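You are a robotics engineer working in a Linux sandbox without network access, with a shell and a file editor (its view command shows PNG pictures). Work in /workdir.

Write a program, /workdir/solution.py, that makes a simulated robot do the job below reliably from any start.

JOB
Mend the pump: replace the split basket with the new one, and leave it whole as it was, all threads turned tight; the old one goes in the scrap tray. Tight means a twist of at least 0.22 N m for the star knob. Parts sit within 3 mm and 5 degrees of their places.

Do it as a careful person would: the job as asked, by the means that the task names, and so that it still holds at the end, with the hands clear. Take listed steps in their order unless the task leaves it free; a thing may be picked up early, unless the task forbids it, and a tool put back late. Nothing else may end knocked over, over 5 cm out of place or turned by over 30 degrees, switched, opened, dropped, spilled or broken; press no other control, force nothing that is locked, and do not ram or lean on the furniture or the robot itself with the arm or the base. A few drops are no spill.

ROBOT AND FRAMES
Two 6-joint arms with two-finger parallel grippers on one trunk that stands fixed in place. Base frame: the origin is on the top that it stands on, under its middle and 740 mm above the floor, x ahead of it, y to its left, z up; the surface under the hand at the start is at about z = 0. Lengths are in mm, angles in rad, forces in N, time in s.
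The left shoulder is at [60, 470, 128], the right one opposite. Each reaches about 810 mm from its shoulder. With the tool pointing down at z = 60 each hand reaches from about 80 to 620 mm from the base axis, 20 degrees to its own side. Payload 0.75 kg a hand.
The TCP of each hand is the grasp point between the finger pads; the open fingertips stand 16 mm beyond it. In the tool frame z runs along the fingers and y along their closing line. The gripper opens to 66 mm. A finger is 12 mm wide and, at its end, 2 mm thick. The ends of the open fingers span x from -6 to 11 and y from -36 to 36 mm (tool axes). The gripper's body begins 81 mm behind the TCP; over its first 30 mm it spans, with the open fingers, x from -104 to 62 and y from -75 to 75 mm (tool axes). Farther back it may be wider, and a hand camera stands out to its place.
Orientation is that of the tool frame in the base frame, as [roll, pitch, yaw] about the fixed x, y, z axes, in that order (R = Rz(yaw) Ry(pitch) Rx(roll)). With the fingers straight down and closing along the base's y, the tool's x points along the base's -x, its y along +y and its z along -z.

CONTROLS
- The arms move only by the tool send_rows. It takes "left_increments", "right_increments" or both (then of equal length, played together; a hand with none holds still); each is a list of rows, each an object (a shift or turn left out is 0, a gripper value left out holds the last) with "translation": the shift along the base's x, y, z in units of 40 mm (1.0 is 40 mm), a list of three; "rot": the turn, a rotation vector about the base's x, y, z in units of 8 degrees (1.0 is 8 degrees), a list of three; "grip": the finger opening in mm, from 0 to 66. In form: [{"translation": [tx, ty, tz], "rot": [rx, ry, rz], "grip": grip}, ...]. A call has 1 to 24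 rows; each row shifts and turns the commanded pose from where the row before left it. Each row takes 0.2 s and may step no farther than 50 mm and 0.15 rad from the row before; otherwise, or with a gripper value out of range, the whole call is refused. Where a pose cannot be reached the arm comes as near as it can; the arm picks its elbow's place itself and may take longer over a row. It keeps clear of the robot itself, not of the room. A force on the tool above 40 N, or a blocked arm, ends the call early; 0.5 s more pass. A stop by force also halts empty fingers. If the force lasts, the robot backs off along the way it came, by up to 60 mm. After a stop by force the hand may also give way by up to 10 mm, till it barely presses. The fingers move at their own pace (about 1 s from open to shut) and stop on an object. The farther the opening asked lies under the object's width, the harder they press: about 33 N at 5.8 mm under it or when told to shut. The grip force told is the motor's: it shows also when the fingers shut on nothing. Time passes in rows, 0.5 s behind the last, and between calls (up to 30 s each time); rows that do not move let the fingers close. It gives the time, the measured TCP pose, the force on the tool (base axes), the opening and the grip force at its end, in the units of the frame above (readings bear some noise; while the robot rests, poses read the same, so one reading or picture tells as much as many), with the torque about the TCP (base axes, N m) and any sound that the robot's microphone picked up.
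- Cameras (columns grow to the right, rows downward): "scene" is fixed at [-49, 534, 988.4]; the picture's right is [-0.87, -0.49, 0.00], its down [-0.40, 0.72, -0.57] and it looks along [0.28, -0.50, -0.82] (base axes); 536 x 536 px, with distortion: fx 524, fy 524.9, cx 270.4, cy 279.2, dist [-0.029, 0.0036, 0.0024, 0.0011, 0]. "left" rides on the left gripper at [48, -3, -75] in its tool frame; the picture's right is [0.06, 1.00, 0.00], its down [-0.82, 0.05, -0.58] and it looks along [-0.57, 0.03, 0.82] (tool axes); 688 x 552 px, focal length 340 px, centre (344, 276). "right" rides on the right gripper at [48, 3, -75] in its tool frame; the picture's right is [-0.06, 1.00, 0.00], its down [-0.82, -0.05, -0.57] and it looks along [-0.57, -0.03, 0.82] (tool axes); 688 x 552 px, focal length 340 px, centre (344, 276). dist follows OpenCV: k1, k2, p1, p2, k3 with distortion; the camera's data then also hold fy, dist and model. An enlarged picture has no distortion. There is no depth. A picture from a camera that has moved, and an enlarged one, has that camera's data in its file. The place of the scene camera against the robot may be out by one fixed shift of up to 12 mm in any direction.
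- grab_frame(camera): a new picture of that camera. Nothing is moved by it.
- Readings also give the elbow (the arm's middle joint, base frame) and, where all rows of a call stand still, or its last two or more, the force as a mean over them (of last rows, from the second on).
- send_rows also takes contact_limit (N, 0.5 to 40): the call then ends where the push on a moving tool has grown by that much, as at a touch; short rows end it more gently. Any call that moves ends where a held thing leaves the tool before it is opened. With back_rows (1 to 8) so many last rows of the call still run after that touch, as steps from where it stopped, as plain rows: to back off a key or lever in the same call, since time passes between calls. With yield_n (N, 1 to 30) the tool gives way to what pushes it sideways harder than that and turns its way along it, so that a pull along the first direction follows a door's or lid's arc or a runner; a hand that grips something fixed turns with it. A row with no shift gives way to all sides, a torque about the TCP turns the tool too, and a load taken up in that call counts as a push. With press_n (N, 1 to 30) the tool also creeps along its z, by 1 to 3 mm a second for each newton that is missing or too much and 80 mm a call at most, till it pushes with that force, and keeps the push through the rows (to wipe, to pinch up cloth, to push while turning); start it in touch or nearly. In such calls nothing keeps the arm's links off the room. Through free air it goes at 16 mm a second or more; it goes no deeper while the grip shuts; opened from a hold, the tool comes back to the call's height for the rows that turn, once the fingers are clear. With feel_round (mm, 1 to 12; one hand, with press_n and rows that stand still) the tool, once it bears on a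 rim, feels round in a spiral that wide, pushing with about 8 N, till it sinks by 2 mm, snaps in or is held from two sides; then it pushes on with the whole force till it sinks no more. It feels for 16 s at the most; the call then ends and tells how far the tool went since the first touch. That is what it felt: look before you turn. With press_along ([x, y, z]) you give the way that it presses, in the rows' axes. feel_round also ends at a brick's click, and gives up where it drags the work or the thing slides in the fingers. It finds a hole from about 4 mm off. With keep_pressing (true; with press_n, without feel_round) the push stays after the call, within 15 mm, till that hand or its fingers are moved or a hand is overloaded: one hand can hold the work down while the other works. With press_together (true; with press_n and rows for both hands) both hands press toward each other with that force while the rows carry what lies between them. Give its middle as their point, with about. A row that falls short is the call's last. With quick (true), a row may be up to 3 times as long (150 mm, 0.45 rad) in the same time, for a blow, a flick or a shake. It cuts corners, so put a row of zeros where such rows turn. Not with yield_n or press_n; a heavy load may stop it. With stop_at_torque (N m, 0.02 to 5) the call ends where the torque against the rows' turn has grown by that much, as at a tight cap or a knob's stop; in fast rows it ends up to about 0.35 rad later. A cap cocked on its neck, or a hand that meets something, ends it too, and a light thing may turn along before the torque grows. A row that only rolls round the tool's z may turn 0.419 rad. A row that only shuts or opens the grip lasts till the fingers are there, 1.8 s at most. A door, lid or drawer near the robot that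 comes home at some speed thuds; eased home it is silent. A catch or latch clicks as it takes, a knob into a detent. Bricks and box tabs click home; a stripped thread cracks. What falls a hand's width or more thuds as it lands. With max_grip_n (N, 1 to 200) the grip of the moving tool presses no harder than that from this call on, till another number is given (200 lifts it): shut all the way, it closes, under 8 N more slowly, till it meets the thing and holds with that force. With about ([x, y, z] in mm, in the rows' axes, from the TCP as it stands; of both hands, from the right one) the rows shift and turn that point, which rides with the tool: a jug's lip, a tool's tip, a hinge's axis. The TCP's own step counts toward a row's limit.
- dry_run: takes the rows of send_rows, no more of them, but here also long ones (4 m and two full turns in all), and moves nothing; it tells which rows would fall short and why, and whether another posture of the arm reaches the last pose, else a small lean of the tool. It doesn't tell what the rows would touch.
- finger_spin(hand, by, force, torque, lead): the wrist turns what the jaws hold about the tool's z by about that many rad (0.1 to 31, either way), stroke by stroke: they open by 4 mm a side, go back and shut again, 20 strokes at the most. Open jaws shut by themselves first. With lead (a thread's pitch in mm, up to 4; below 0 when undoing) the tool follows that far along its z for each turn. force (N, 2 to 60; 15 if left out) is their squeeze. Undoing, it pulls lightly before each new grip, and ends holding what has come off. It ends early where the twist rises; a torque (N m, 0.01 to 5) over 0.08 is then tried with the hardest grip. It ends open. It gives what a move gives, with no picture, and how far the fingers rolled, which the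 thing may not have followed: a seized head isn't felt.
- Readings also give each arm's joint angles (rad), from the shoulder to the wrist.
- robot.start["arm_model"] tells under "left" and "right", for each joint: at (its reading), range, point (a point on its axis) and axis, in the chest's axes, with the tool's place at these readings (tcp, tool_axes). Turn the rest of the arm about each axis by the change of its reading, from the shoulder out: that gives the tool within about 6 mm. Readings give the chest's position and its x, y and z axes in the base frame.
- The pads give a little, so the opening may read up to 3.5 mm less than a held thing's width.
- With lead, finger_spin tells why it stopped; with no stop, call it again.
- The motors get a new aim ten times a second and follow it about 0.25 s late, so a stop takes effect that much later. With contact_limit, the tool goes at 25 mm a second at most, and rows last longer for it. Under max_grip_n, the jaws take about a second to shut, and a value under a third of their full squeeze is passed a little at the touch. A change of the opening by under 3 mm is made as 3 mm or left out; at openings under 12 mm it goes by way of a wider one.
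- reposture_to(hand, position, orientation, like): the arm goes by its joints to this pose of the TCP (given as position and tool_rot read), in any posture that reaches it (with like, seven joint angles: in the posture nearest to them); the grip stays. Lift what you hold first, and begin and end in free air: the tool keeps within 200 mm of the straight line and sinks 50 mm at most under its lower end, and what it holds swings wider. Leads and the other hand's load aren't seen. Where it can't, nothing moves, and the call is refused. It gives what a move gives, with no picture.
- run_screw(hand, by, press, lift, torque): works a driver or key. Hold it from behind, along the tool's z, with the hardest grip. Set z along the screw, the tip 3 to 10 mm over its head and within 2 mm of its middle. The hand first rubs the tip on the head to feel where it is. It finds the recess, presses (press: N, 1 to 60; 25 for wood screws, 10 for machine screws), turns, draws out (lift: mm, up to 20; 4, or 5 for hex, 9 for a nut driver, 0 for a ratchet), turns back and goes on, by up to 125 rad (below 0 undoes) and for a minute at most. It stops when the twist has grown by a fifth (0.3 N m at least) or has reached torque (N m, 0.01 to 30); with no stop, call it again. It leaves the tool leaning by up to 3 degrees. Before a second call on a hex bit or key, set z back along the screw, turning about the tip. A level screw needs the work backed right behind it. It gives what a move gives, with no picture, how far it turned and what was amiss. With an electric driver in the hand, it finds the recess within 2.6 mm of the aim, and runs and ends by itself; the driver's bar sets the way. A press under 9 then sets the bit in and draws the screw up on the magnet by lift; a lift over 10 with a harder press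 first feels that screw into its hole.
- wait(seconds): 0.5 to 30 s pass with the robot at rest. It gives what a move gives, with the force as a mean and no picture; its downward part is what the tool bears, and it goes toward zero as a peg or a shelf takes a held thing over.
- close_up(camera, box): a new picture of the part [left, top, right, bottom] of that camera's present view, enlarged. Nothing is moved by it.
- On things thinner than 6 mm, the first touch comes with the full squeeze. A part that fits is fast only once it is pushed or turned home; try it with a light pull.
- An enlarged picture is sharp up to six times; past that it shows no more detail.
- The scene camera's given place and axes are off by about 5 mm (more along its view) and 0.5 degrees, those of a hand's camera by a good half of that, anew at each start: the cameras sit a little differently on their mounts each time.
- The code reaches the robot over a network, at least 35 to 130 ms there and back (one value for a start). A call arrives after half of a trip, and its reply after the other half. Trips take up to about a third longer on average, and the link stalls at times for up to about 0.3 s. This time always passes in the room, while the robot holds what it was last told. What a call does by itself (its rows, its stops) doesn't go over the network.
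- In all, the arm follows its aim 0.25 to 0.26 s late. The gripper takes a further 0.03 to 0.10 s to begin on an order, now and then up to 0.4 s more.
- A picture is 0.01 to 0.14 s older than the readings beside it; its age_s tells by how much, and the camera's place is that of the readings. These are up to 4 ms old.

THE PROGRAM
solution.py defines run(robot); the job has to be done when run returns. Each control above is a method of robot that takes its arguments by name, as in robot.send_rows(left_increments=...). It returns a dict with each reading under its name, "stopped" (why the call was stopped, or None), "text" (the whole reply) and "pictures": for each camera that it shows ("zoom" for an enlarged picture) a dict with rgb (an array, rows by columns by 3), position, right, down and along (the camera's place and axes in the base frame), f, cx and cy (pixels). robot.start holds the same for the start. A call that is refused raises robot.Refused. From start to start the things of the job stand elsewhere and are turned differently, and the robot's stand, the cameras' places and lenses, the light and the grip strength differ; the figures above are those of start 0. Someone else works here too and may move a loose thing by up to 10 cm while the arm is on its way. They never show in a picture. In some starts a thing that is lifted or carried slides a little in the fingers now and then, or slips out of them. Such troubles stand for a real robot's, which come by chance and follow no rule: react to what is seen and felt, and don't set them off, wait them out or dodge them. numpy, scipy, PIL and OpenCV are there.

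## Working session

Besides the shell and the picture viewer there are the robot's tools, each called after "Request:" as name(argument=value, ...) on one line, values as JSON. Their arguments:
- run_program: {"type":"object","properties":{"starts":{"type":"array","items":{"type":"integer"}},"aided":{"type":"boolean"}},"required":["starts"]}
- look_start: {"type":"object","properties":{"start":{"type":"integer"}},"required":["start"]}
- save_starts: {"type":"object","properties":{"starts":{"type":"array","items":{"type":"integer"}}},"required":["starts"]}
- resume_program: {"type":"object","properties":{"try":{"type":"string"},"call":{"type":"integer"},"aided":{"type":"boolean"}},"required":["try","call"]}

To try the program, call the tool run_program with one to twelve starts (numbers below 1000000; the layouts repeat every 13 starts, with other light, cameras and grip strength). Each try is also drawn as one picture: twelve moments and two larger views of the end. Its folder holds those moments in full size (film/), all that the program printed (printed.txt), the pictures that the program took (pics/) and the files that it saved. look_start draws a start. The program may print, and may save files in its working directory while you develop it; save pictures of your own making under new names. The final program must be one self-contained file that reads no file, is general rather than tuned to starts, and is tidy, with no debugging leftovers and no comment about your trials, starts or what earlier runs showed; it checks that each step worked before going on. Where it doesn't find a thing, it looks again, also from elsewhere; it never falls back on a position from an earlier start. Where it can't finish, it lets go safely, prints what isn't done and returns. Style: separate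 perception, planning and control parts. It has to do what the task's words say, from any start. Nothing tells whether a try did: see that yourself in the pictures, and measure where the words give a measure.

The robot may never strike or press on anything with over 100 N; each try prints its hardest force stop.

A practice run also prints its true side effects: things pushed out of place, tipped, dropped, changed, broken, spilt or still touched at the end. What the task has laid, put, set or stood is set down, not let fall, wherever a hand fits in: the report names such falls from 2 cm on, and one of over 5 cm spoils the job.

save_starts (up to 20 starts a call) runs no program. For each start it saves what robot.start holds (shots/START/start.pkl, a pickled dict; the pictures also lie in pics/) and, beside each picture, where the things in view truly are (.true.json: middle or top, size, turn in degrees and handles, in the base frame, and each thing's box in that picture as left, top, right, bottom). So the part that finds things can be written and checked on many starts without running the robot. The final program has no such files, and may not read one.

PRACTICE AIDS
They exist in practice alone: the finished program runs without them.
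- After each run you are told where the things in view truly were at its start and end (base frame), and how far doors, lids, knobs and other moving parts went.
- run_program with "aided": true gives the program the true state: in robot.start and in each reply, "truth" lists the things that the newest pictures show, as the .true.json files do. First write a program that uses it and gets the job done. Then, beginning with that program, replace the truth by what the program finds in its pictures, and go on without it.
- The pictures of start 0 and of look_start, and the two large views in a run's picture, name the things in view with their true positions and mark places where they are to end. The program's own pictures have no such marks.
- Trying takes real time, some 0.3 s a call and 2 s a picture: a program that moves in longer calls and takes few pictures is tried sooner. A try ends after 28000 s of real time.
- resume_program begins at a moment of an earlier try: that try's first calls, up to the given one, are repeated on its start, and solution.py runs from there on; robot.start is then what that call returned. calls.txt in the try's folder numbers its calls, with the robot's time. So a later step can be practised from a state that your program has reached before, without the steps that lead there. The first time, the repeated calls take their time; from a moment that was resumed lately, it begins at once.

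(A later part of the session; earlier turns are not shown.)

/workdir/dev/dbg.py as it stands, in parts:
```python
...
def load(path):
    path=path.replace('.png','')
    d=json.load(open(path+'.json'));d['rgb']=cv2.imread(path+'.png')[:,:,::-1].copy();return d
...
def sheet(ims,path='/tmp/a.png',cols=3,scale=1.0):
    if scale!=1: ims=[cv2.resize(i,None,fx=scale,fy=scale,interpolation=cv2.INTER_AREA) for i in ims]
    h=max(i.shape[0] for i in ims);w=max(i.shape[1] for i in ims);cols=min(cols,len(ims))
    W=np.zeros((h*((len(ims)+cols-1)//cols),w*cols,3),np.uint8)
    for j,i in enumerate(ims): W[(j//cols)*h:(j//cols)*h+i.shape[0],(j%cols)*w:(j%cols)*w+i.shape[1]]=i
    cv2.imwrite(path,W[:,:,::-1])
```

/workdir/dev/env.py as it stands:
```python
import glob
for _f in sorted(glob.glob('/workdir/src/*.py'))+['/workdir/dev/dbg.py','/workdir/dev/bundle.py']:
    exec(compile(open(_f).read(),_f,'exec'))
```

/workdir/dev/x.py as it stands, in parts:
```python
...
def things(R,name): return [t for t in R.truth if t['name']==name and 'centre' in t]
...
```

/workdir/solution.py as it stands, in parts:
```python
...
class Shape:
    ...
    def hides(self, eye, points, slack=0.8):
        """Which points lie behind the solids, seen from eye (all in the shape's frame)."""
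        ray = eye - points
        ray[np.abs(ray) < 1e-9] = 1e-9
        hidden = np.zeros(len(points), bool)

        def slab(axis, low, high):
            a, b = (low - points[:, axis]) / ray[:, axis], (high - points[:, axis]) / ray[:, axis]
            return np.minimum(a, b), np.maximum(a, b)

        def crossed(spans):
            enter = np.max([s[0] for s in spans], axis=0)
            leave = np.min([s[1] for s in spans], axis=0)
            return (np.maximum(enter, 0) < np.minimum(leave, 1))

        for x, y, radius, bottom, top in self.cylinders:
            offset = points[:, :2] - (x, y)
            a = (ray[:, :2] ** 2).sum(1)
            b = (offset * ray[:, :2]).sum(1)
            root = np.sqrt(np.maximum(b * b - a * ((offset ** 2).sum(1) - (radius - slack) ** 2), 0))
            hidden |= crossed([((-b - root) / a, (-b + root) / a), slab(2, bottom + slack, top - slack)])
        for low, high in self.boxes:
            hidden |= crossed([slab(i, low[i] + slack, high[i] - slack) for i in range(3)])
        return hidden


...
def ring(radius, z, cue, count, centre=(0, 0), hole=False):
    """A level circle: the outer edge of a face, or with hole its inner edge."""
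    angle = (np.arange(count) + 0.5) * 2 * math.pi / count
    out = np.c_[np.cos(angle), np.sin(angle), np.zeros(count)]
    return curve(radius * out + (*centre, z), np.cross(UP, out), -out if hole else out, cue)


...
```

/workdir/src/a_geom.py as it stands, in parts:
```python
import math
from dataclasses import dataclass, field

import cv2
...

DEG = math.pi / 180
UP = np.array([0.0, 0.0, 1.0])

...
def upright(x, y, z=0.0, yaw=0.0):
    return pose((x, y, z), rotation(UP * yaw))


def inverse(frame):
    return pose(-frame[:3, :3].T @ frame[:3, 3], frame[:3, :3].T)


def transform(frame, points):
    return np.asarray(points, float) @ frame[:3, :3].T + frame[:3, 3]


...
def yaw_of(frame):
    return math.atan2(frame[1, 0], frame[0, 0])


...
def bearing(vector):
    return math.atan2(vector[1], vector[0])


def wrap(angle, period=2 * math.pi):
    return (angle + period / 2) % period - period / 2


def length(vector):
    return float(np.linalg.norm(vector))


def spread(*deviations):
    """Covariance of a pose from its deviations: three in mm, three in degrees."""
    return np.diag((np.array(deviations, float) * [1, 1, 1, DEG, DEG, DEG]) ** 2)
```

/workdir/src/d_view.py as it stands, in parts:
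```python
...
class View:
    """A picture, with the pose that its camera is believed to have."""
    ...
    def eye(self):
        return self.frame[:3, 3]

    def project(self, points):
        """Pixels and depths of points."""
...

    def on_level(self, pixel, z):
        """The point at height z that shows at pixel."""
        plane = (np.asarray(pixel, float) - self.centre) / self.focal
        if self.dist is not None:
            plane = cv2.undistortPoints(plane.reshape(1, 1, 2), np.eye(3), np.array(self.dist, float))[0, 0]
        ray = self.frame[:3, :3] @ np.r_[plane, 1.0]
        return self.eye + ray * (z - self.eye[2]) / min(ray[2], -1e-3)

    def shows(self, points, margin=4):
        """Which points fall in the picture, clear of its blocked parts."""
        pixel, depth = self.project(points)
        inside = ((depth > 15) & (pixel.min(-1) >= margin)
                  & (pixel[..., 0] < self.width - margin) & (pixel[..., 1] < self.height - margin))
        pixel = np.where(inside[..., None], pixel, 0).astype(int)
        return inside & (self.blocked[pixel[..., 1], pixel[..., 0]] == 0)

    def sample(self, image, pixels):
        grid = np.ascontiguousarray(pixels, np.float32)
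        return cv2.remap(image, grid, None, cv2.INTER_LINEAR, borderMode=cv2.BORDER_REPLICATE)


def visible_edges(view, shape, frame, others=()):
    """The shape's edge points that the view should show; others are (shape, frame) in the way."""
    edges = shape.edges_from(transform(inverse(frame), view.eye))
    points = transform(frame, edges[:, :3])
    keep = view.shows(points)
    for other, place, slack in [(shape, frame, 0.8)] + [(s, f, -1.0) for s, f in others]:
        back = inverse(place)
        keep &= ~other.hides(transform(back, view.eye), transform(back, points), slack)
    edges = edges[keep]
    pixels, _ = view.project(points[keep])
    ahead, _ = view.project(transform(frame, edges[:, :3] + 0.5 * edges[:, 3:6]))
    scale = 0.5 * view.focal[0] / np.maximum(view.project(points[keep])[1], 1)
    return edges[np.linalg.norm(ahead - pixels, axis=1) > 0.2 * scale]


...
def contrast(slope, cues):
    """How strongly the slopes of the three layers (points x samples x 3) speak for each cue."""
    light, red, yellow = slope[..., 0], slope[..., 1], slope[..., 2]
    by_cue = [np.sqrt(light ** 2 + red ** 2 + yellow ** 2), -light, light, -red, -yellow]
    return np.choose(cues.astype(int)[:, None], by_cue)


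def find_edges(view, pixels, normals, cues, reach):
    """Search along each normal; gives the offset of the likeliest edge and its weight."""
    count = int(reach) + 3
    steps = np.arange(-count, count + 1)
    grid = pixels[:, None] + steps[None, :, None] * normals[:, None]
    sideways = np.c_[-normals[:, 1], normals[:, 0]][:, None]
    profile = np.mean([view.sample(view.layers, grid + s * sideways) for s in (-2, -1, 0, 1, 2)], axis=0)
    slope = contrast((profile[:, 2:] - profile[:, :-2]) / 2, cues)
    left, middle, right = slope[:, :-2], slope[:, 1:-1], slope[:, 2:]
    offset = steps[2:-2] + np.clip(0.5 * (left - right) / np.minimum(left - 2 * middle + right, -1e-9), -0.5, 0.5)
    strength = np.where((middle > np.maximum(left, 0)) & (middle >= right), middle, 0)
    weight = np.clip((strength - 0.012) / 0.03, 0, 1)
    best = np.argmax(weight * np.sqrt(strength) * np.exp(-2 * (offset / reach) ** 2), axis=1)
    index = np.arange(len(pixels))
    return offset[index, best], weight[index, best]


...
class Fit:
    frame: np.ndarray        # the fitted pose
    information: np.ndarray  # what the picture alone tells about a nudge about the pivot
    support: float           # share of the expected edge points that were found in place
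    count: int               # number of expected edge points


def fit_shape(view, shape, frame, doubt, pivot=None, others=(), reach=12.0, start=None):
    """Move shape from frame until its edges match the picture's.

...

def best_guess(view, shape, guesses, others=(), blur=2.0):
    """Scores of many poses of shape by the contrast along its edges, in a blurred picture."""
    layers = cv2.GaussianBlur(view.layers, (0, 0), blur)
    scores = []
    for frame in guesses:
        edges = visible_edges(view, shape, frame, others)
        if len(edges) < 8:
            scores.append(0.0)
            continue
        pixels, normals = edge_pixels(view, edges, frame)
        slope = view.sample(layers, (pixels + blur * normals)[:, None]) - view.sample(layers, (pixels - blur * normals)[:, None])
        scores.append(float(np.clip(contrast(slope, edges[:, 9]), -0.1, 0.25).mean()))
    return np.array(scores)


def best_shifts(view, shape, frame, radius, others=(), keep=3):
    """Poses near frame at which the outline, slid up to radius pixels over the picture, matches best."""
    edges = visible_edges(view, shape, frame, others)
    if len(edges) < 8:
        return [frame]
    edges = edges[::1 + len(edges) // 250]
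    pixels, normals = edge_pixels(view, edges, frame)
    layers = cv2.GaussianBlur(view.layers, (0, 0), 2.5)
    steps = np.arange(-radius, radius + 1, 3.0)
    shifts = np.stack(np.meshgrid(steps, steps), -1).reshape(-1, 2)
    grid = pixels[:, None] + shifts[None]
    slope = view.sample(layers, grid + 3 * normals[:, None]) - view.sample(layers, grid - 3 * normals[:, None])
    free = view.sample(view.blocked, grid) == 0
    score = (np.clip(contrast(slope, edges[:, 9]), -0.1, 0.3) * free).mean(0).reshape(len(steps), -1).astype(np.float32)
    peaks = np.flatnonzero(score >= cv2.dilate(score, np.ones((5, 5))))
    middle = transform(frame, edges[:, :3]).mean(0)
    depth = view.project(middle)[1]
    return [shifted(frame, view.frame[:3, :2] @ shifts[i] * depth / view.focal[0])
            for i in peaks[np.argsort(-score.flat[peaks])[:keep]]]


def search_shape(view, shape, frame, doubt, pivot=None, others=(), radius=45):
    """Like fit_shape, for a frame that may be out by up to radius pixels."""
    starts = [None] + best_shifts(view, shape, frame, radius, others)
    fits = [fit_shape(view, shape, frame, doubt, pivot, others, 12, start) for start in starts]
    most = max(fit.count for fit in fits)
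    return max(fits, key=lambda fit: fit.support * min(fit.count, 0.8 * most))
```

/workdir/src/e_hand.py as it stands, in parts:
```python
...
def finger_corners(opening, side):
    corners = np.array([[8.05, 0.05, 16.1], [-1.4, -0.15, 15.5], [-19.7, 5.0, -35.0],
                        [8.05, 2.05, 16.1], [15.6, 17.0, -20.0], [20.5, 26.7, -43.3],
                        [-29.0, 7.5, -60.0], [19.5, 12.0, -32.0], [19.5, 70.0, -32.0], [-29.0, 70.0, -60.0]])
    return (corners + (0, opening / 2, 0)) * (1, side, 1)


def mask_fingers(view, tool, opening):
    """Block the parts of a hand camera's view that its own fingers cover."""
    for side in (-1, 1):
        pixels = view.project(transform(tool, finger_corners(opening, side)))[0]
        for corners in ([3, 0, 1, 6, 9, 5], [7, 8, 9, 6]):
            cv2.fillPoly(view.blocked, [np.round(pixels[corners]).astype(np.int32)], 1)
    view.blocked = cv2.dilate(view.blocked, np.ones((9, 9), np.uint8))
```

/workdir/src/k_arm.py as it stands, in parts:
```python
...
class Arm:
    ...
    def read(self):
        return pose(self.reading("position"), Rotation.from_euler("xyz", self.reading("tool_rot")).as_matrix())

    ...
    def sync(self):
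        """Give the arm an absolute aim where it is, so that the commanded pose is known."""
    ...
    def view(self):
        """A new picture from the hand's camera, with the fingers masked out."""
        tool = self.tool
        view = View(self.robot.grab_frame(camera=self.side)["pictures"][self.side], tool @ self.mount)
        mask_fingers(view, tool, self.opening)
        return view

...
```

```bash
cd /workdir; cp -r src /tmp/src_old
cat > src/b_shape.py <<'EOF'


# =============================================================================
# Perception: shapes made of edges and solids
# =============================================================================

ANY, BRIGHT, RED, YELLOW, DARK = range(5)   # how a face differs from what lies past its edge

Cylinder = namedtuple("Cylinder", "x y radius bottom top bore cue")
Box = namedtuple("Box", "low high frame")


@dataclass
class Shape:
    """Edges to look for, and upright solids that hide things and are kept clear of.

    An edge point is a row: position (3), tangent (3), direction off its face (3), cue.
    """
    edges: np.ndarray = field(default_factory=lambda: np.zeros((0, 10)))
    cylinders: list = field(default_factory=list)
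    boxes: list = field(default_factory=list)

    def __add__(self, other):
        return Shape(np.vstack([self.edges, other.edges]), self.cylinders + other.cylinders, self.boxes + other.boxes)

    def placed(self, frame):
        """The shape moved to an upright frame."""
        edges = self.edges.copy()
        edges[:, :9] = (edges[:, :9].reshape(-1, 3) @ frame[:3, :3].T).reshape(-1, 9)
        edges[:, :3] += frame[:3, 3]
        cylinders = []
        for c in self.cylinders:
            x, y, z = transform(frame, (c.x, c.y, 0))
            cylinders.append(c._replace(x=x, y=y, bottom=c.bottom + z, top=c.top + z))
        return Shape(edges, cylinders, [b._replace(frame=frame @ b.frame) for b in self.boxes])

    def edges_from(self, eye):
        """All edge points, with the outlines of the cylinders that have a cue, as seen from eye."""
        rows = [self.edges]
        for c in self.cylinders:
            distance = math.hypot(eye[0] - c.x, eye[1] - c.y)
            if c.cue is None or distance < 2 * c.radius:
                continue
            for side in (-1, 1):
                angle = math.atan2(eye[1] - c.y, eye[0] - c.x) + side * math.acos(c.radius / distance)
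                out = np.array([math.cos(angle), math.sin(angle), 0.0])
                foot = np.array([c.x, c.y, 0.0]) + c.radius * out
                rows.append(line(foot + UP * c.bottom, foot + UP * c.top, out, c.cue, 2.5).edges)
        return np.vstack(rows)

    def hides(self, eye, points, slack=0.8):
        """Which points lie behind the solids, seen from eye (all in the shape's frame)."""
        hidden = np.zeros(len(points), bool)

        def slab(start, ray, low, high):
            ray = np.where(np.abs(ray) < 1e-9, 1e-9, ray)
            a, b = (low + slack - start) / ray, (high - slack - start) / ray
            return np.minimum(a, b), np.maximum(a, b)

        ray = eye - points
        for c in self.cylinders:
            offset = points[:, :2] - (c.x, c.y)
            a = (ray[:, :2] ** 2).sum(1) + 1e-9
            b = (offset * ray[:, :2]).sum(1)

            def within(radius):
                root = np.sqrt(np.maximum(b * b - a * ((offset ** 2).sum(1) - radius ** 2), 0))
                return (-b - root) / a, (-b + root) / a

            (low, high), (near, far) = slab(points[:, 2], ray[:, 2], c.bottom, c.top), within(c.radius - slack)
            enter, leave = np.maximum(np.maximum(low, near), 0), np.minimum(np.minimum(high, far), 1)
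            blocked = enter < leave
            if c.bore:
                near, far = within(c.bore + slack)
                blocked &= (enter < near) | (far < leave)
            hidden |= blocked
        for low, high, frame in self.boxes:
            enter, leave = slab(transform(inverse(frame), points), ray @ frame[:3, :3], low, high)
            hidden |= np.maximum(enter.max(1), 0) < np.minimum(leave.min(1), 1)
        return hidden

    def gap(self, points):
        """Distances from points to the nearest solid, below 0 inside one."""
        def distance(beyond):
            return np.linalg.norm(np.maximum(beyond, 0), axis=-1) + np.minimum(beyond.max(-1), 0)

        gaps = np.full(points.shape[:-1], 1e4)
        for c in self.cylinders:
            gaps = np.minimum(gaps, distance(np.stack([
                np.hypot(points[..., 0] - c.x, points[..., 1] - c.y) - c.radius,
                np.maximum(c.bottom - points[..., 2], points[..., 2] - c.top)], -1)))
        for low, high, frame in self.boxes:
            local = transform(inverse(frame), points)
            gaps = np.minimum(gaps, distance(np.maximum(low - local, local - high)))
        return gaps

    def skin(self, step=22.0):
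        """Points on the surfaces of the solids."""
        def marks(low, high):
            return np.linspace(low, high, math.ceil((high - low) / step) + 1)

        points = []
        for c in self.cylinders:
            levels = [(c.radius, z) for z in marks(c.bottom, c.top)] + [(r, c.bottom) for r in marks(0, c.radius)[:-1]]
            points += [(c.x + r * math.cos(a), c.y + r * math.sin(a), z) for r, z in levels
                       for a in np.linspace(0, TURN, max(1, math.ceil(TURN * r / step)), endpoint=False)]
        for low, high, frame in self.boxes:
            grid = np.stack(np.meshgrid(*map(marks, low, high)), -1).reshape(-1, 3)
            points += list(transform(frame, grid[((grid == low) | (grid == high)).any(1)]))
        return np.array(points)


def curve(points, tangents, outs, cue):
    rows = np.zeros((len(points), 10))
    rows[:, :3], rows[:, 3:6], rows[:, 6:9], rows[:, 9] = points, tangents, outs, cue
    return Shape(rows)


def line(start, end, out, cue, step=4.0):
    start, end = np.array(start, float), np.array(end, float)
    count = max(2, round(length(end - start) / step))
    share = (np.arange(count)[:, None] + 0.5) / count
    return curve(start + share * (end - start), (end - start) / length(end - start), out, cue)


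def ring(radius, z, cue, count, centre=(0, 0), hole=False):
    """A level circle: the outer edge of a face, or with hole its inner edge."""
    angle = (np.arange(count) + 0.5) * TURN / count
    out = np.c_[np.cos(angle), np.sin(angle), np.zeros(count)]
    return curve(radius * out + (*centre, z), np.cross(UP, out), -out if hole else out, cue)


def rectangle(half_x, half_y, z, cue, step=4.0, corner=0.0):
    shape = Shape()
    for s in (-1, 1):
        shape += line((s * half_x, corner - half_y, z), (s * half_x, half_y - corner, z), (s, 0, 0), cue, step)
        shape += line((corner - half_x, s * half_y, z), (half_x - corner, s * half_y, z), (0, s, 0), cue, step)
    return shape


def cylinder(radius, bottom, top, centre=(0, 0), cue=None, bore=0.0):
    return Shape(cylinders=[Cylinder(*centre, radius, bottom, top, bore, cue)])


def box(low, high):
    return Shape(boxes=[Box(np.array(low, float), np.array(high, float), np.eye(4))])


def joined(shapes):
    return sum(shapes, Shape())
EOF
python - <<'EOF'
p='/workdir/src/a_geom.py';s=open(p).read()
s=s.replace("import math\nfrom dataclasses","import math\nfrom collections import namedtuple\nfrom dataclasses").replace("DEG = math.pi / 180\n","DEG, TURN = math.pi / 180, 2 * math.pi\n").replace("period=2 * math.pi","period=TURN")
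open(p,'w').write(s)
p='/workdir/src/d_view.py';s=open(p).read()
s=s.replace("[np.sqrt(light ** 2 + red ** 2 + yellow ** 2), -light, light, -red, -yellow]","[np.sqrt(light ** 2 + red ** 2 + yellow ** 2), -light, -red, -yellow, light]")
open(p,'w').write(s)
EOF
cat > src/c_parts.py <<'EOF'


# =============================================================================
# Perception: the parts.  Each frame lies in the middle of the part's underside;
# the pump's lies on the table under the strainer pot, x toward the motor.
# =============================================================================

STUD_Y, STUD_TOP, RIM_Z = 84.0, 233.6, 165.0
BASKET_Z, LID_Z, BAR_Z, KNOB_Z = 53.0, 158.0, 209.0, 223.0
TRAY_FLOOR, TRAY_RIM = 4.0, 35.0
PITCH = 1.25


def star(z):
    def outline(a):
        return (18.43 + 1.52 * np.cos(6 * a))[:, None] * np.c_[np.cos(a), np.sin(a), np.zeros(len(a))]
    angle = (np.arange(60) + 0.5) * math.pi / 30
    tangent = outline(angle + 1e-3) - outline(angle - 1e-3)
    tangent /= np.linalg.norm(tangent, axis=1)[:, None]
    return curve(outline(angle) + UP * z, tangent, np.cross(tangent, UP), RED)


def stud(y):
    return (cylinder(6.5, 170, 208.7, (0, y), ANY) + ring(6.5, 208.7, ANY, 12, (0, y))
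            + cylinder(4, 208.7, STUD_TOP - 1, (0, y), ANY) + ring(3.1, STUD_TOP, ANY, 10, (0, y)))


KNOB = star(26.9) + star(15.1) + cylinder(18, 14, 27.5) + cylinder(10.7, 0, 13, cue=RED)
BAR = (rectangle(100, 13, 14, ANY, 5) + box((-100, -13, 0), (100, 13, 14))
       + joined(ring(4.8, 14, ANY, 12, (s * STUD_Y, 0), hole=True) for s in (-1, 1)))
LID = (ring(65.9, 13.4, ANY, 72) + ring(47.9, 13.4, ANY, 48) + cylinder(66, 6, 13.4) + cylinder(52, 0, 6)
       + cylinder(42, 13, 29) + cylinder(17.6, 32, 51, cue=ANY) + ring(17.6, 51, ANY, 24))
BASKET = (ring(51, 100, BRIGHT, 60) + ring(39.7, 100, BRIGHT, 48, hole=True) + rectangle(19.7, 4.6, 126, ANY, 3, 2)
          + joined(line((s * 22, t * 4.1, 99.5), (s * 38, t * 4.1, 99.5), (0, t, 0), BRIGHT, 2.5)
                   for s in (-1, 1) for t in (-1, 1))
          + box((-20, -4.6, 97), (20, 4.6, 126)) + cylinder(51, 96, 99.5) + cylinder(41, 0, 96))
TRAY = rectangle(80, 80, TRAY_RIM, YELLOW, 7, 8) + rectangle(79, 79, 1, YELLOW, 7, 8) + box((-79, -79, 0), (79, 79, 35))
PUMP = (ring(27, 174.4, BRIGHT, 36, (97.9, 0)) + ring(16.7, 174.4, BRIGHT, 24, (97.9, 0), hole=True)
        + stud(STUD_Y) + stud(-STUD_Y) + cylinder(27, 140, 174, (97.9, 0))
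        + cylinder(67, 0, RIM_Z, bore=54) + box((-12, 66, 145), (12, 96, RIM_Z)) + box((-12, -96, 145), (12, -66, RIM_Z))
        + box((-90, -28, 60), (-60, 28, 135)) + box((60, -72, 0), (130, 72, 150)) + box((130, -62, 0), (236, 62, 160)))
OPEN_POT = ring(67, RIM_Z, ANY, 72)


@dataclass(frozen=True, eq=False)
class Kind:
    """What a loose part looks like and how it is held."""
    shape: Shape
    period: float          # the turn after which it looks the same; 0 for a round one
    handle: float = 0.0    # the height on it at which the pads take it
    depth: float = 0.0     # the tool's z there
    width: float = 0.0     # the opening that the fingers read on it
    flat: bool = False     # whether it can only be taken across its y
    most_tilt: int = 25    # how far the fingers may lean about their closing line, degrees


STAR_KNOB = Kind(KNOB, TURN / 6, handle=21, depth=5, width=38.5)
CLAMP_BAR = Kind(BAR, math.pi, handle=8.5, depth=11, width=25.6, flat=True, most_tilt=20)
STRAINER_LID = Kind(LID, 0.0, handle=43.5, depth=8, width=35, most_tilt=20)
STRAINER_BASKET = Kind(BASKET, math.pi, handle=115, depth=5, width=9.5, flat=True, most_tilt=40)
SCRAP_TRAY = Kind(TRAY, TURN / 4)


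@dataclass(eq=False)
class Part:
    name: str
    kind: Kind
    seat: np.ndarray = None     # where it belongs, in the pump's frame
    mount: np.ndarray = None    # where it is in the pump's frame, while it is on the pump
    frame: np.ndarray = None    # where it stands, while it is neither on the pump nor held
EOF
cat > /tmp/t.py <<'EOF'
exec(open('/workdir/dev/env.py').read())
ims=[]
for s in(0,1,11,7):
    T=json.load(open(f'/workdir/shots/{s}/pics/000_scene.true.json'));v=View(load(f'/workdir/shots/{s}/pics/000_scene'))
    k=[t for t in T if t['name']=='strainer lid'][0];F=upright(*k['centre'][:2],0,k['yaw']*DEG)
    sh=PUMP+LID.placed(upright(0,0,LID_Z))+BAR.placed(upright(0,0,BAR_Z,TURN/4))+joined(KNOB.placed(upright(0,y,KNOB_Z)) for y in(-84,84))
    f=search_shape(v,sh,F,spread(8,8,8,.3,.3,.3),radius=12);v.frame=F@inverse(f.frame)@v.frame
    im=cv2.resize((255*(v.rgb/255.)**.7).astype(np.uint8),None,fx=1.5,fy=1.5,interpolation=cv2.INTER_CUBIC)
    def dots(P,c):
        for p in v.project(P)[0]: cv2.circle(im,tuple(int(x) for x in (p+.5)*1.5),1,c,-1)
    for b in PUMP.boxes:
        g=Shape(boxes=[b]).skin(8);g=g[((g==b.low)|(g==b.high)).sum(1)>=2];dots(transform(F,g),(0,255,0))
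    dots(ring(55,0,0,24).edges[:,:3],(255,255,0))
    for y in(-470,470):dots(ring(100,0,0,36,(60,y)).edges[:,:3],(255,255,0))
    dots(np.array([[-.3*(z-60),0,z] for z in range(60,900,30)]),(255,0,0))
    ims.append(im)
sheet(ims,cols=2)
EOF
python /tmp/t.py
```

```text
Traceback (most recent call last):
  File "/tmp/t.py", line 5, in <module>
    k=[t for t in T if t['name']=='strainer lid'][0];F=upright(*k['centre'][:2],0,k['yaw']*DEG)
                       ~^^^^^^^^
TypeError: string indices must be integers, not 'str'
```

View /tmp/a.png

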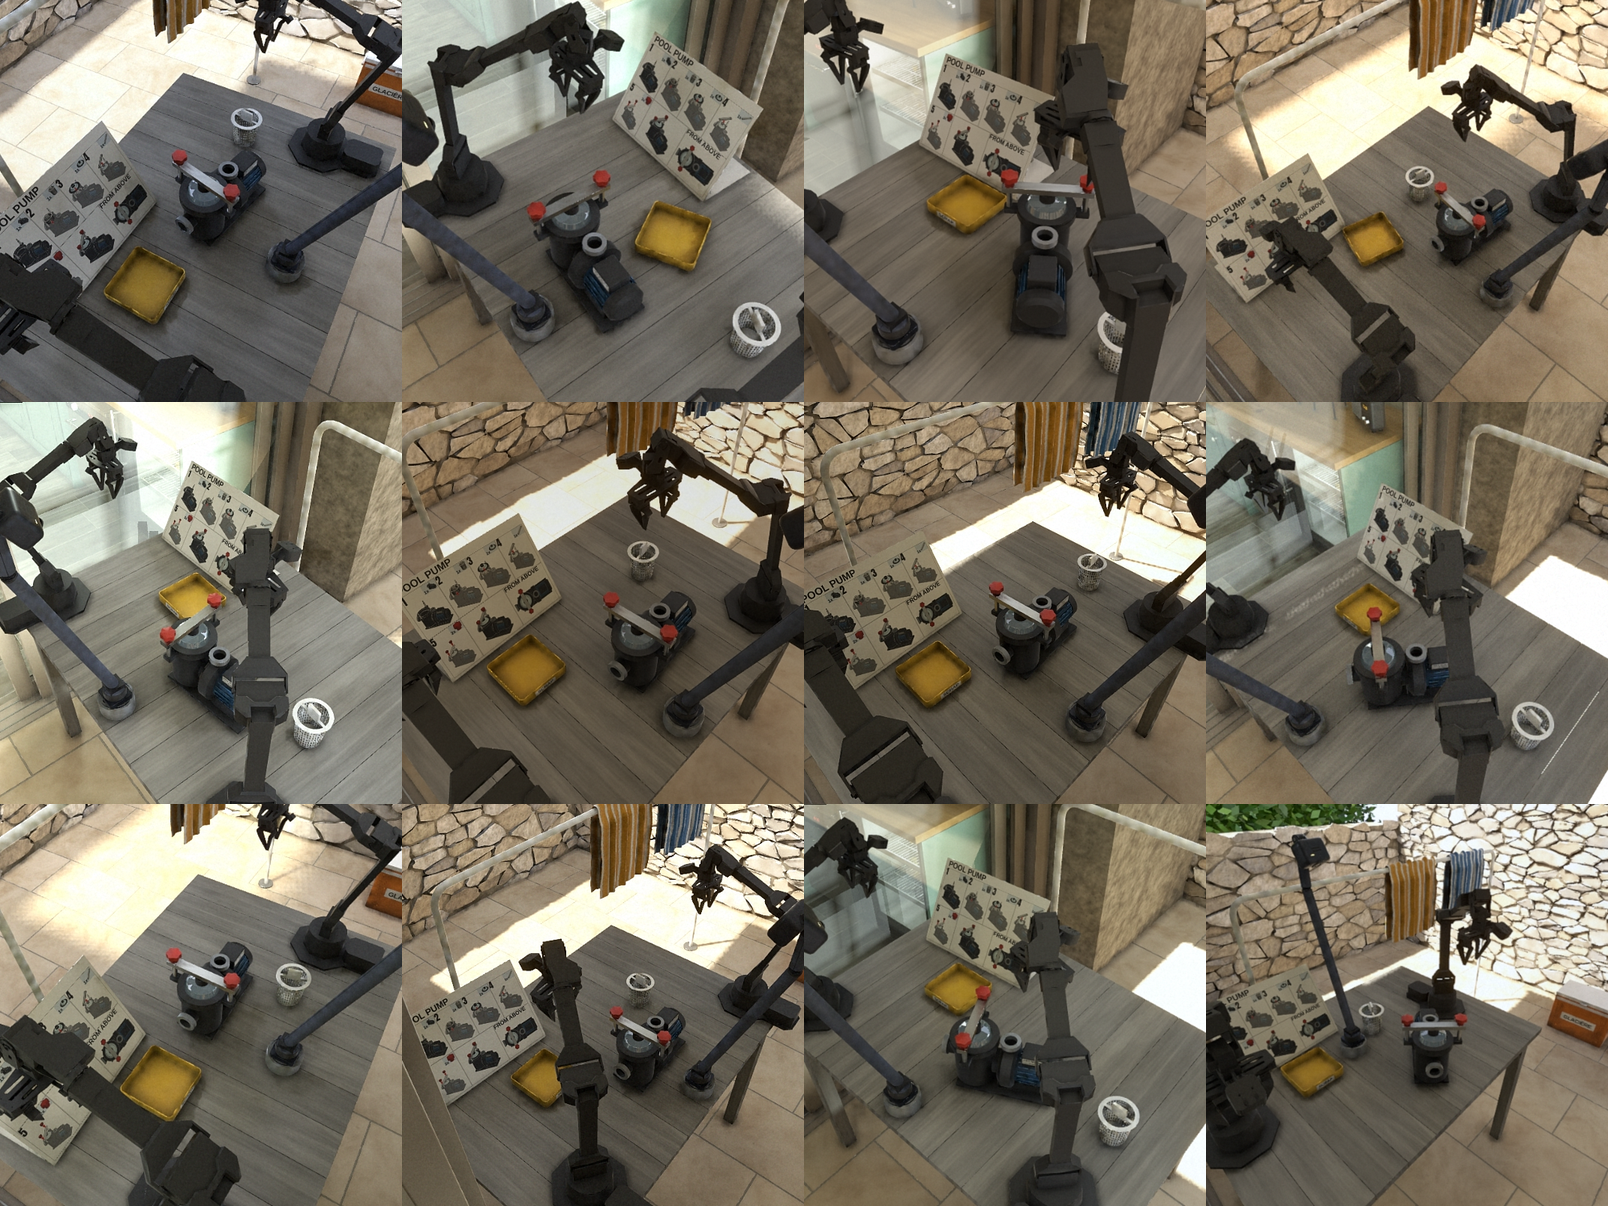

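```bash
cd /workdir; cat >> dev/dbg.py <<'EOF'
def truth(s,name=None):
    T=json.load(open(f'/workdir/shots/{s}/pics/000_scene.true.json'));T=T if isinstance(T,list) else T['things']
    if name is None: return T
    k=[t for t in T if t['name']==name and 'centre' in t][0];return upright(*k['centre'][:2],0,k['yaw']*DEG)
EOF
sed -i "s/T=json.load(open(f'[^']*'));/T=truth(s);/" /tmp/t.py; rm /tmp/a.png; python /tmp/t.py
```

```text
(no output)
```

View /tmp/a.png

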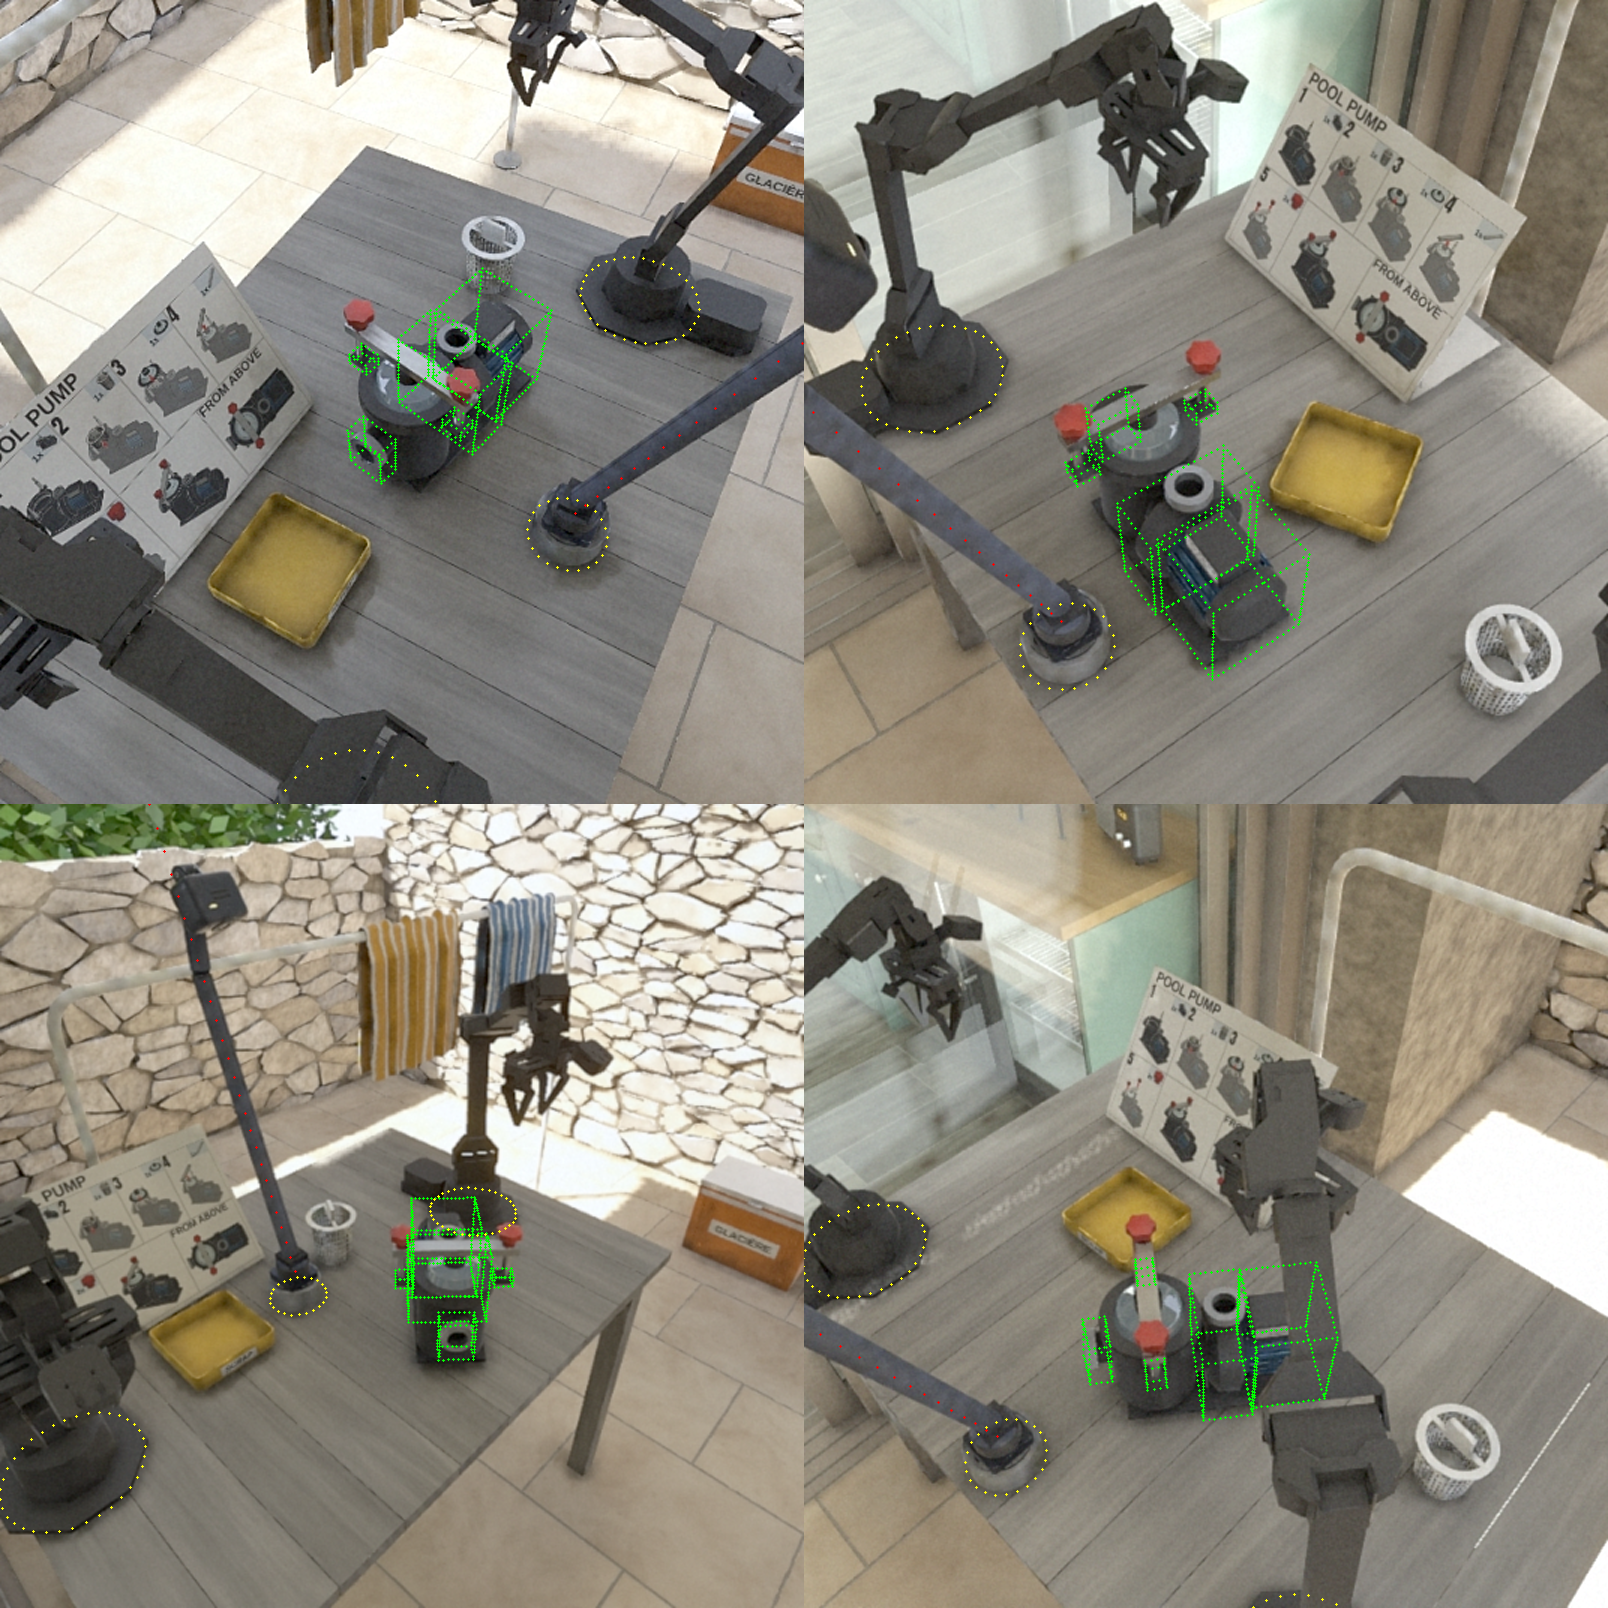

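```bash
cd /workdir; python - <<'EOF'
p='/workdir/src/d_view.py';s=open(p).read()
old=s[s.index("def best_guess("):s.index("def best_shifts(")]
s=s.replace(old,"")
old=s[s.index("    def on_level("):s.index("    def shows(")]
s=s.replace(old,"")
s=s.replace('''    def sample(self, image, pixels):''','''    def block(self, points, margin=0.0):
        """Block the convex outline of points, widened by margin mm."""
        pixels, depth = self.project(points)
        if depth.min() > 15:
            outline = cv2.convexHull(np.round(np.clip(pixels, -5000, 5000)).astype(np.int32))
            cv2.fillConvexPoly(self.blocked, outline, 1)
            cv2.polylines(self.blocked, [outline], True, 1, 1 + min(250, round(2 * margin * self.focal[0] / depth.min())))

    def sample(self, image, pixels):''')
s=s.replace('''    keep = view.shows(points)
    for other, place, slack in [(shape, frame, 0.8)] + [(s, f, -1.0) for s, f in others]:
        back = inverse(place)
        keep &= ~other.hides(transform(back, view.eye), transform(back, points), slack)
    edges = edges[keep]
''','''    keep = view.shows(points) & in_sight(shape, edges, eye) & ~hidden_by(others, view.eye, points)
    edges = edges[keep]
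''').replace("    edges = shape.edges_from(transform(inverse(frame), view.eye))\n","    eye = transform(inverse(frame), view.eye)\n    edges = shape.edges_from(eye)\n")
s=s.replace('''def visible_edges(''','''def in_sight(shape, edges, eye):
    """Which edge points the shape itself lets be seen; yellow ones count on its outline only."""
    seen = ~shape.hides(eye, edges[:, :3])
    yellow = edges[:, 9] == YELLOW
    if yellow.any():
        beside = edges[yellow, :3] + 3 * edges[yellow, 6:9]
        seen[yellow] &= ~shape.hides(2 * beside - eye, beside)
    return seen


def hidden_by(others, eye, points):
    """Which points lie behind any of the (shape, frame) pairs."""
    hidden = np.zeros(len(points), bool)
    for shape, frame in others:
        back = inverse(frame)
        hidden |= shape.hides(transform(back, eye), transform(back, points), -1.0)
    return hidden


def visible_edges(''')
s=s.replace('''    """How strongly the slopes of the three layers (points x samples x 3) speak for each cue."""''','''    """How strongly the slopes of the three layers (last axis) speak for the cues."""''')
s=s.replace("np.choose(cues.astype(int)[:, None], by_cue)","np.choose(np.asarray(cues, int), by_cue)")
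s=s.replace("(profile[:, 2:] - profile[:, :-2]) / 2, cues)","(profile[:, 2:] - profile[:, :-2]) / 2, cues[:, None])").replace("contrast(slope, edges[:, 9]), -0.1, 0.3)","contrast(slope, edges[:, 9:]), -0.1, 0.3)")
s=s.replace("    count: int               # number of expected edge points\n","""    count: int               # number of expected edge points

    def is_good(self, support=0.6, count=24):
        return self.support >= support and self.count >= count
""")
open(p,'w').write(s)
p='/workdir/src/e_hand.py';s=open(p).read()
s=s[:s.index("def mask_fingers")]+'''def mask_fingers(view, tool, opening):
    """Block the parts of a hand camera's view that its own fingers cover."""
    for side in (-1, 1):
        pixels = view.project(transform(tool, finger_corners(opening, side)))[0]
        for corners in ([3, 0, 1, 6, 9, 5], [7, 8, 9, 6]):
            cv2.fillPoly(view.blocked, [np.round(pixels[corners]).astype(np.int32)], 1)
    view.blocked = cv2.dilate(view.blocked, np.ones((9, 9), np.uint8))
'''
open(p,'w').write(s)
EOF
cat > src/e_scan.py <<'EOF'


# =============================================================================
# Perception: searching a wide area, and the free parts of the table
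# =============================================================================


def level_grid(centre, half, step, z):
    """Points on a level square; rows run along y, columns along x."""
    marks = np.arange(-round(half / step), round(half / step) + 1) * step
    x, y = np.meshgrid(centre[0] + marks, centre[1] + marks)
    return np.stack([x, y, np.full_like(x, z)], -1)


def level_slopes(view, grid, step):
    """The slopes of the picture's layers along x and y over a grid; 0 where it is not in view."""
    pixels, depth = view.project(grid)
    seen = view.shows(grid)
    stride = step * view.focal[0] / np.median(depth[seen]) if seen.any() else 1.0
    layers = view.sample(cv2.GaussianBlur(view.layers, (0, 0), max(0.3, 0.4 * stride)), pixels)
    layers = cv2.GaussianBlur(layers, (0, 0), 0.8)
    return [np.gradient(layers, axis=axis) * seen[..., None] for axis in (1, 0)]


def scan(view, shape, period, centre, half, keep=5):
    """The likeliest upright frames of shape, on the level of centre and up to half mm from it."""
    radius = np.linalg.norm(shape.edges[:, :2], axis=1).max()
    step = max(radius / 60, 1.2 * length(centre - view.eye) / view.focal[0], 1.2)
    border, size = round(radius / step) + 2, 2 * round(half / step) + 1
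    slopes, answers = {}, {}

    def answer(z, cue, sector):
        if z not in slopes:
            slopes[z] = level_slopes(view, level_grid(centre, (size // 2 + border) * step, step, centre[2] + z), step)
        if (z, cue, sector) not in answers:
            (along_x, along_y), c, s = slopes[z], math.cos(sector * TURN / 16), math.sin(sector * TURN / 16)
            across, along = contrast(c * along_x + s * along_y, cue), contrast(c * along_y - s * along_x, cue)
            answers[z, cue, sector] = np.clip(across - 0.7 * np.abs(along), -0.03, 0.03 if cue == ANY else 0.08)
        return answers[z, cue, sector]

    yaws = np.linspace(0, period, max(1, math.ceil(period * radius / step / 3)), endpoint=False)
    scores = np.zeros((len(yaws), size, size), np.float32)
    for score, yaw in zip(scores, yaws):
        edges = shape.edges[in_sight(shape, shape.edges, transform(inverse(upright(*centre, yaw)), view.eye))]
        edges = Shape(edges[::1 + len(edges) // 130]).placed(upright(0, 0, 0, yaw)).edges
        for edge in edges:
            column, row = border + np.round(edge[:2] / step).astype(int)
            sector = round(bearing(edge[6:8]) / TURN * 16) % 16
            score += answer(round(edge[2]), int(edge[9]), sector)[row:row + size, column:column + size] / len(edges)
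    frames, places = [], level_grid(centre, half, step, centre[2])
    for _ in range(keep):
        turn, row, column = np.unravel_index(np.argmax(scores), scores.shape)
        frames.append(upright(*places[row, column], yaws[turn]))
        alike = np.abs(wrap(yaws - yaws[turn], period or TURN)) * radius < 50
        scores[alike, max(0, row - 5):row + 6, max(0, column - 5):column + 6] = -1
    return frames


class Table:
    """A map of the table top that has been seen to be bare."""

    CENTRE, HALF, STEP = (200.0, 0.0), 640, 4.0

    def __init__(self):
        self.grid = level_grid(self.CENTRE, self.HALF, self.STEP, 0.0)
        self.bare = np.zeros(self.grid.shape[:2], bool)

    def observe(self, view, things):
        """Add the even surface that shows round the things, a shape, and whatever joins it smoothly."""
        hidden = things.hides(view.eye, self.grid.reshape(-1, 3), -8.0).reshape(self.bare.shape)
        seen = view.shows(self.grid) & ~hidden
        rgb = cv2.medianBlur(view.sample(view.rgb, view.project(self.grid)[0]), 5)
        red, green, blue = cv2.split(np.log(cv2.GaussianBlur(rgb.astype(np.float32), (0, 0), 1.0) + 15))
        colour = np.stack([(red + green + blue) / 3, 4 * (red - green), 4 * (green - blue)], -1)
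        near = seen & (np.abs(things.gap(self.grid) - 40) < 20)
        if near.sum() < 100:
            return
        unlike = np.linalg.norm(colour - np.median(colour[near], axis=0), axis=-1)
        rough = np.linalg.norm(np.gradient(colour, axis=(0, 1)), axis=(0, -1))
        even = cv2.morphologyEx((seen & (unlike < 0.45) & (rough < 0.055)).astype(np.uint8), cv2.MORPH_OPEN, np.ones((5, 5)))
        labels = cv2.connectedComponents(even, connectivity=4)[1]
        shares = np.bincount(labels[near & (unlike < 0.25)], minlength=labels.max() + 1)
        bare = ((shares[labels] >= 30) & (even > 0)).astype(np.uint8)
        self.bare |= cv2.morphologyEx(bare, cv2.MORPH_CLOSE, np.ones((5, 5))) > 0

    def room(self, points):
        """How far points lie inside the bare parts."""
        room = cv2.distanceTransform(np.pad(self.bare, 1).astype(np.uint8), cv2.DIST_L2, 5) * self.STEP
        index = np.clip(np.round((points[..., :2] - self.grid[0, 0, :2]) / self.STEP).astype(int) + 1, 0, len(room) - 1)
        return room[index[..., 1], index[..., 0]]
EOF
cat > /tmp/t.py <<'EOF'
exec(open('/workdir/dev/env.py').read())
import time
W=PUMP+LID.placed(upright(0,0,LID_Z))+BAR.placed(upright(0,0,BAR_Z,TURN/4))+joined(KNOB.placed(upright(0,y,KNOB_Z)) for y in(-84,84))
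ims=[]
for s in list(range(16))+[21,24,26,34,47]:
    v=View(load(f'/workdir/shots/{s}/pics/000_scene'));out=[];t0=time.time();known=Shape()
    for name,sh,per in(('strainer lid',W,TURN),('new basket',BASKET,math.pi),('scrap tray',TRAY,TURN/4)):
        F=truth(s,name);fr=scan(v,sh,per,np.array([200.,0,0]),620,4)
        fits=[fit_shape(v,sh,f,spread(5,5,.1,.05,.05,4),reach=4) for f in fr]
        d=[(round(length(f.frame[:2,3]-F[:2,3])),round(wrap(yaw_of(f.frame)-yaw_of(F),per)/DEG),round(f.support,2)) for f in fits]
        out.append(d[:3]);known+=sh.placed(F)
    print(s,out,round(time.time()-t0,1))
    if s<12:
        T=Table();T.observe(v,known);im=v.sample(v.rgb,v.project(T.grid)[0]);im=(255*(im/255.)**.7).astype(np.uint8)
        im[T.bare,1]=np.minimum(255,im[T.bare,1]+50.);ims.append(cv2.resize(im[::-1],None,fx=1.2,fy=1.2))
sheet(ims,cols=4)
EOF
python /tmp/t.py
```

```text
0 [[(7, 0, 0.79), (7, -179, 0.69), (124, -81, 0.39)], [(8, -1, 0.99), (8, -60, 0.89), (7, 60, 0.86)], [(5, 0, 0.41), (10, 0, 0.57), (16, 0, 0.23)]] 4.3Traceback (most recent call last):
  File "/tmp/t.py", line 8, in <module>
    F=truth(s,name);fr=scan(v,sh,per,np.array([200.,0,0]),620,4)
  File "/workdir/dev/dbg.py", line 27, in truth
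    k=[t for t in T if t['name']==name and 'centre' in t][0];return upright(*k['centre'][:2],0,k['yaw']*DEG)
      ~~~~~~~~~~~~~~~~~~~~~~~~~~~~~~~~~~~~~~~~~~~~~~~~~~~^^^
IndexError: list index out of range
```

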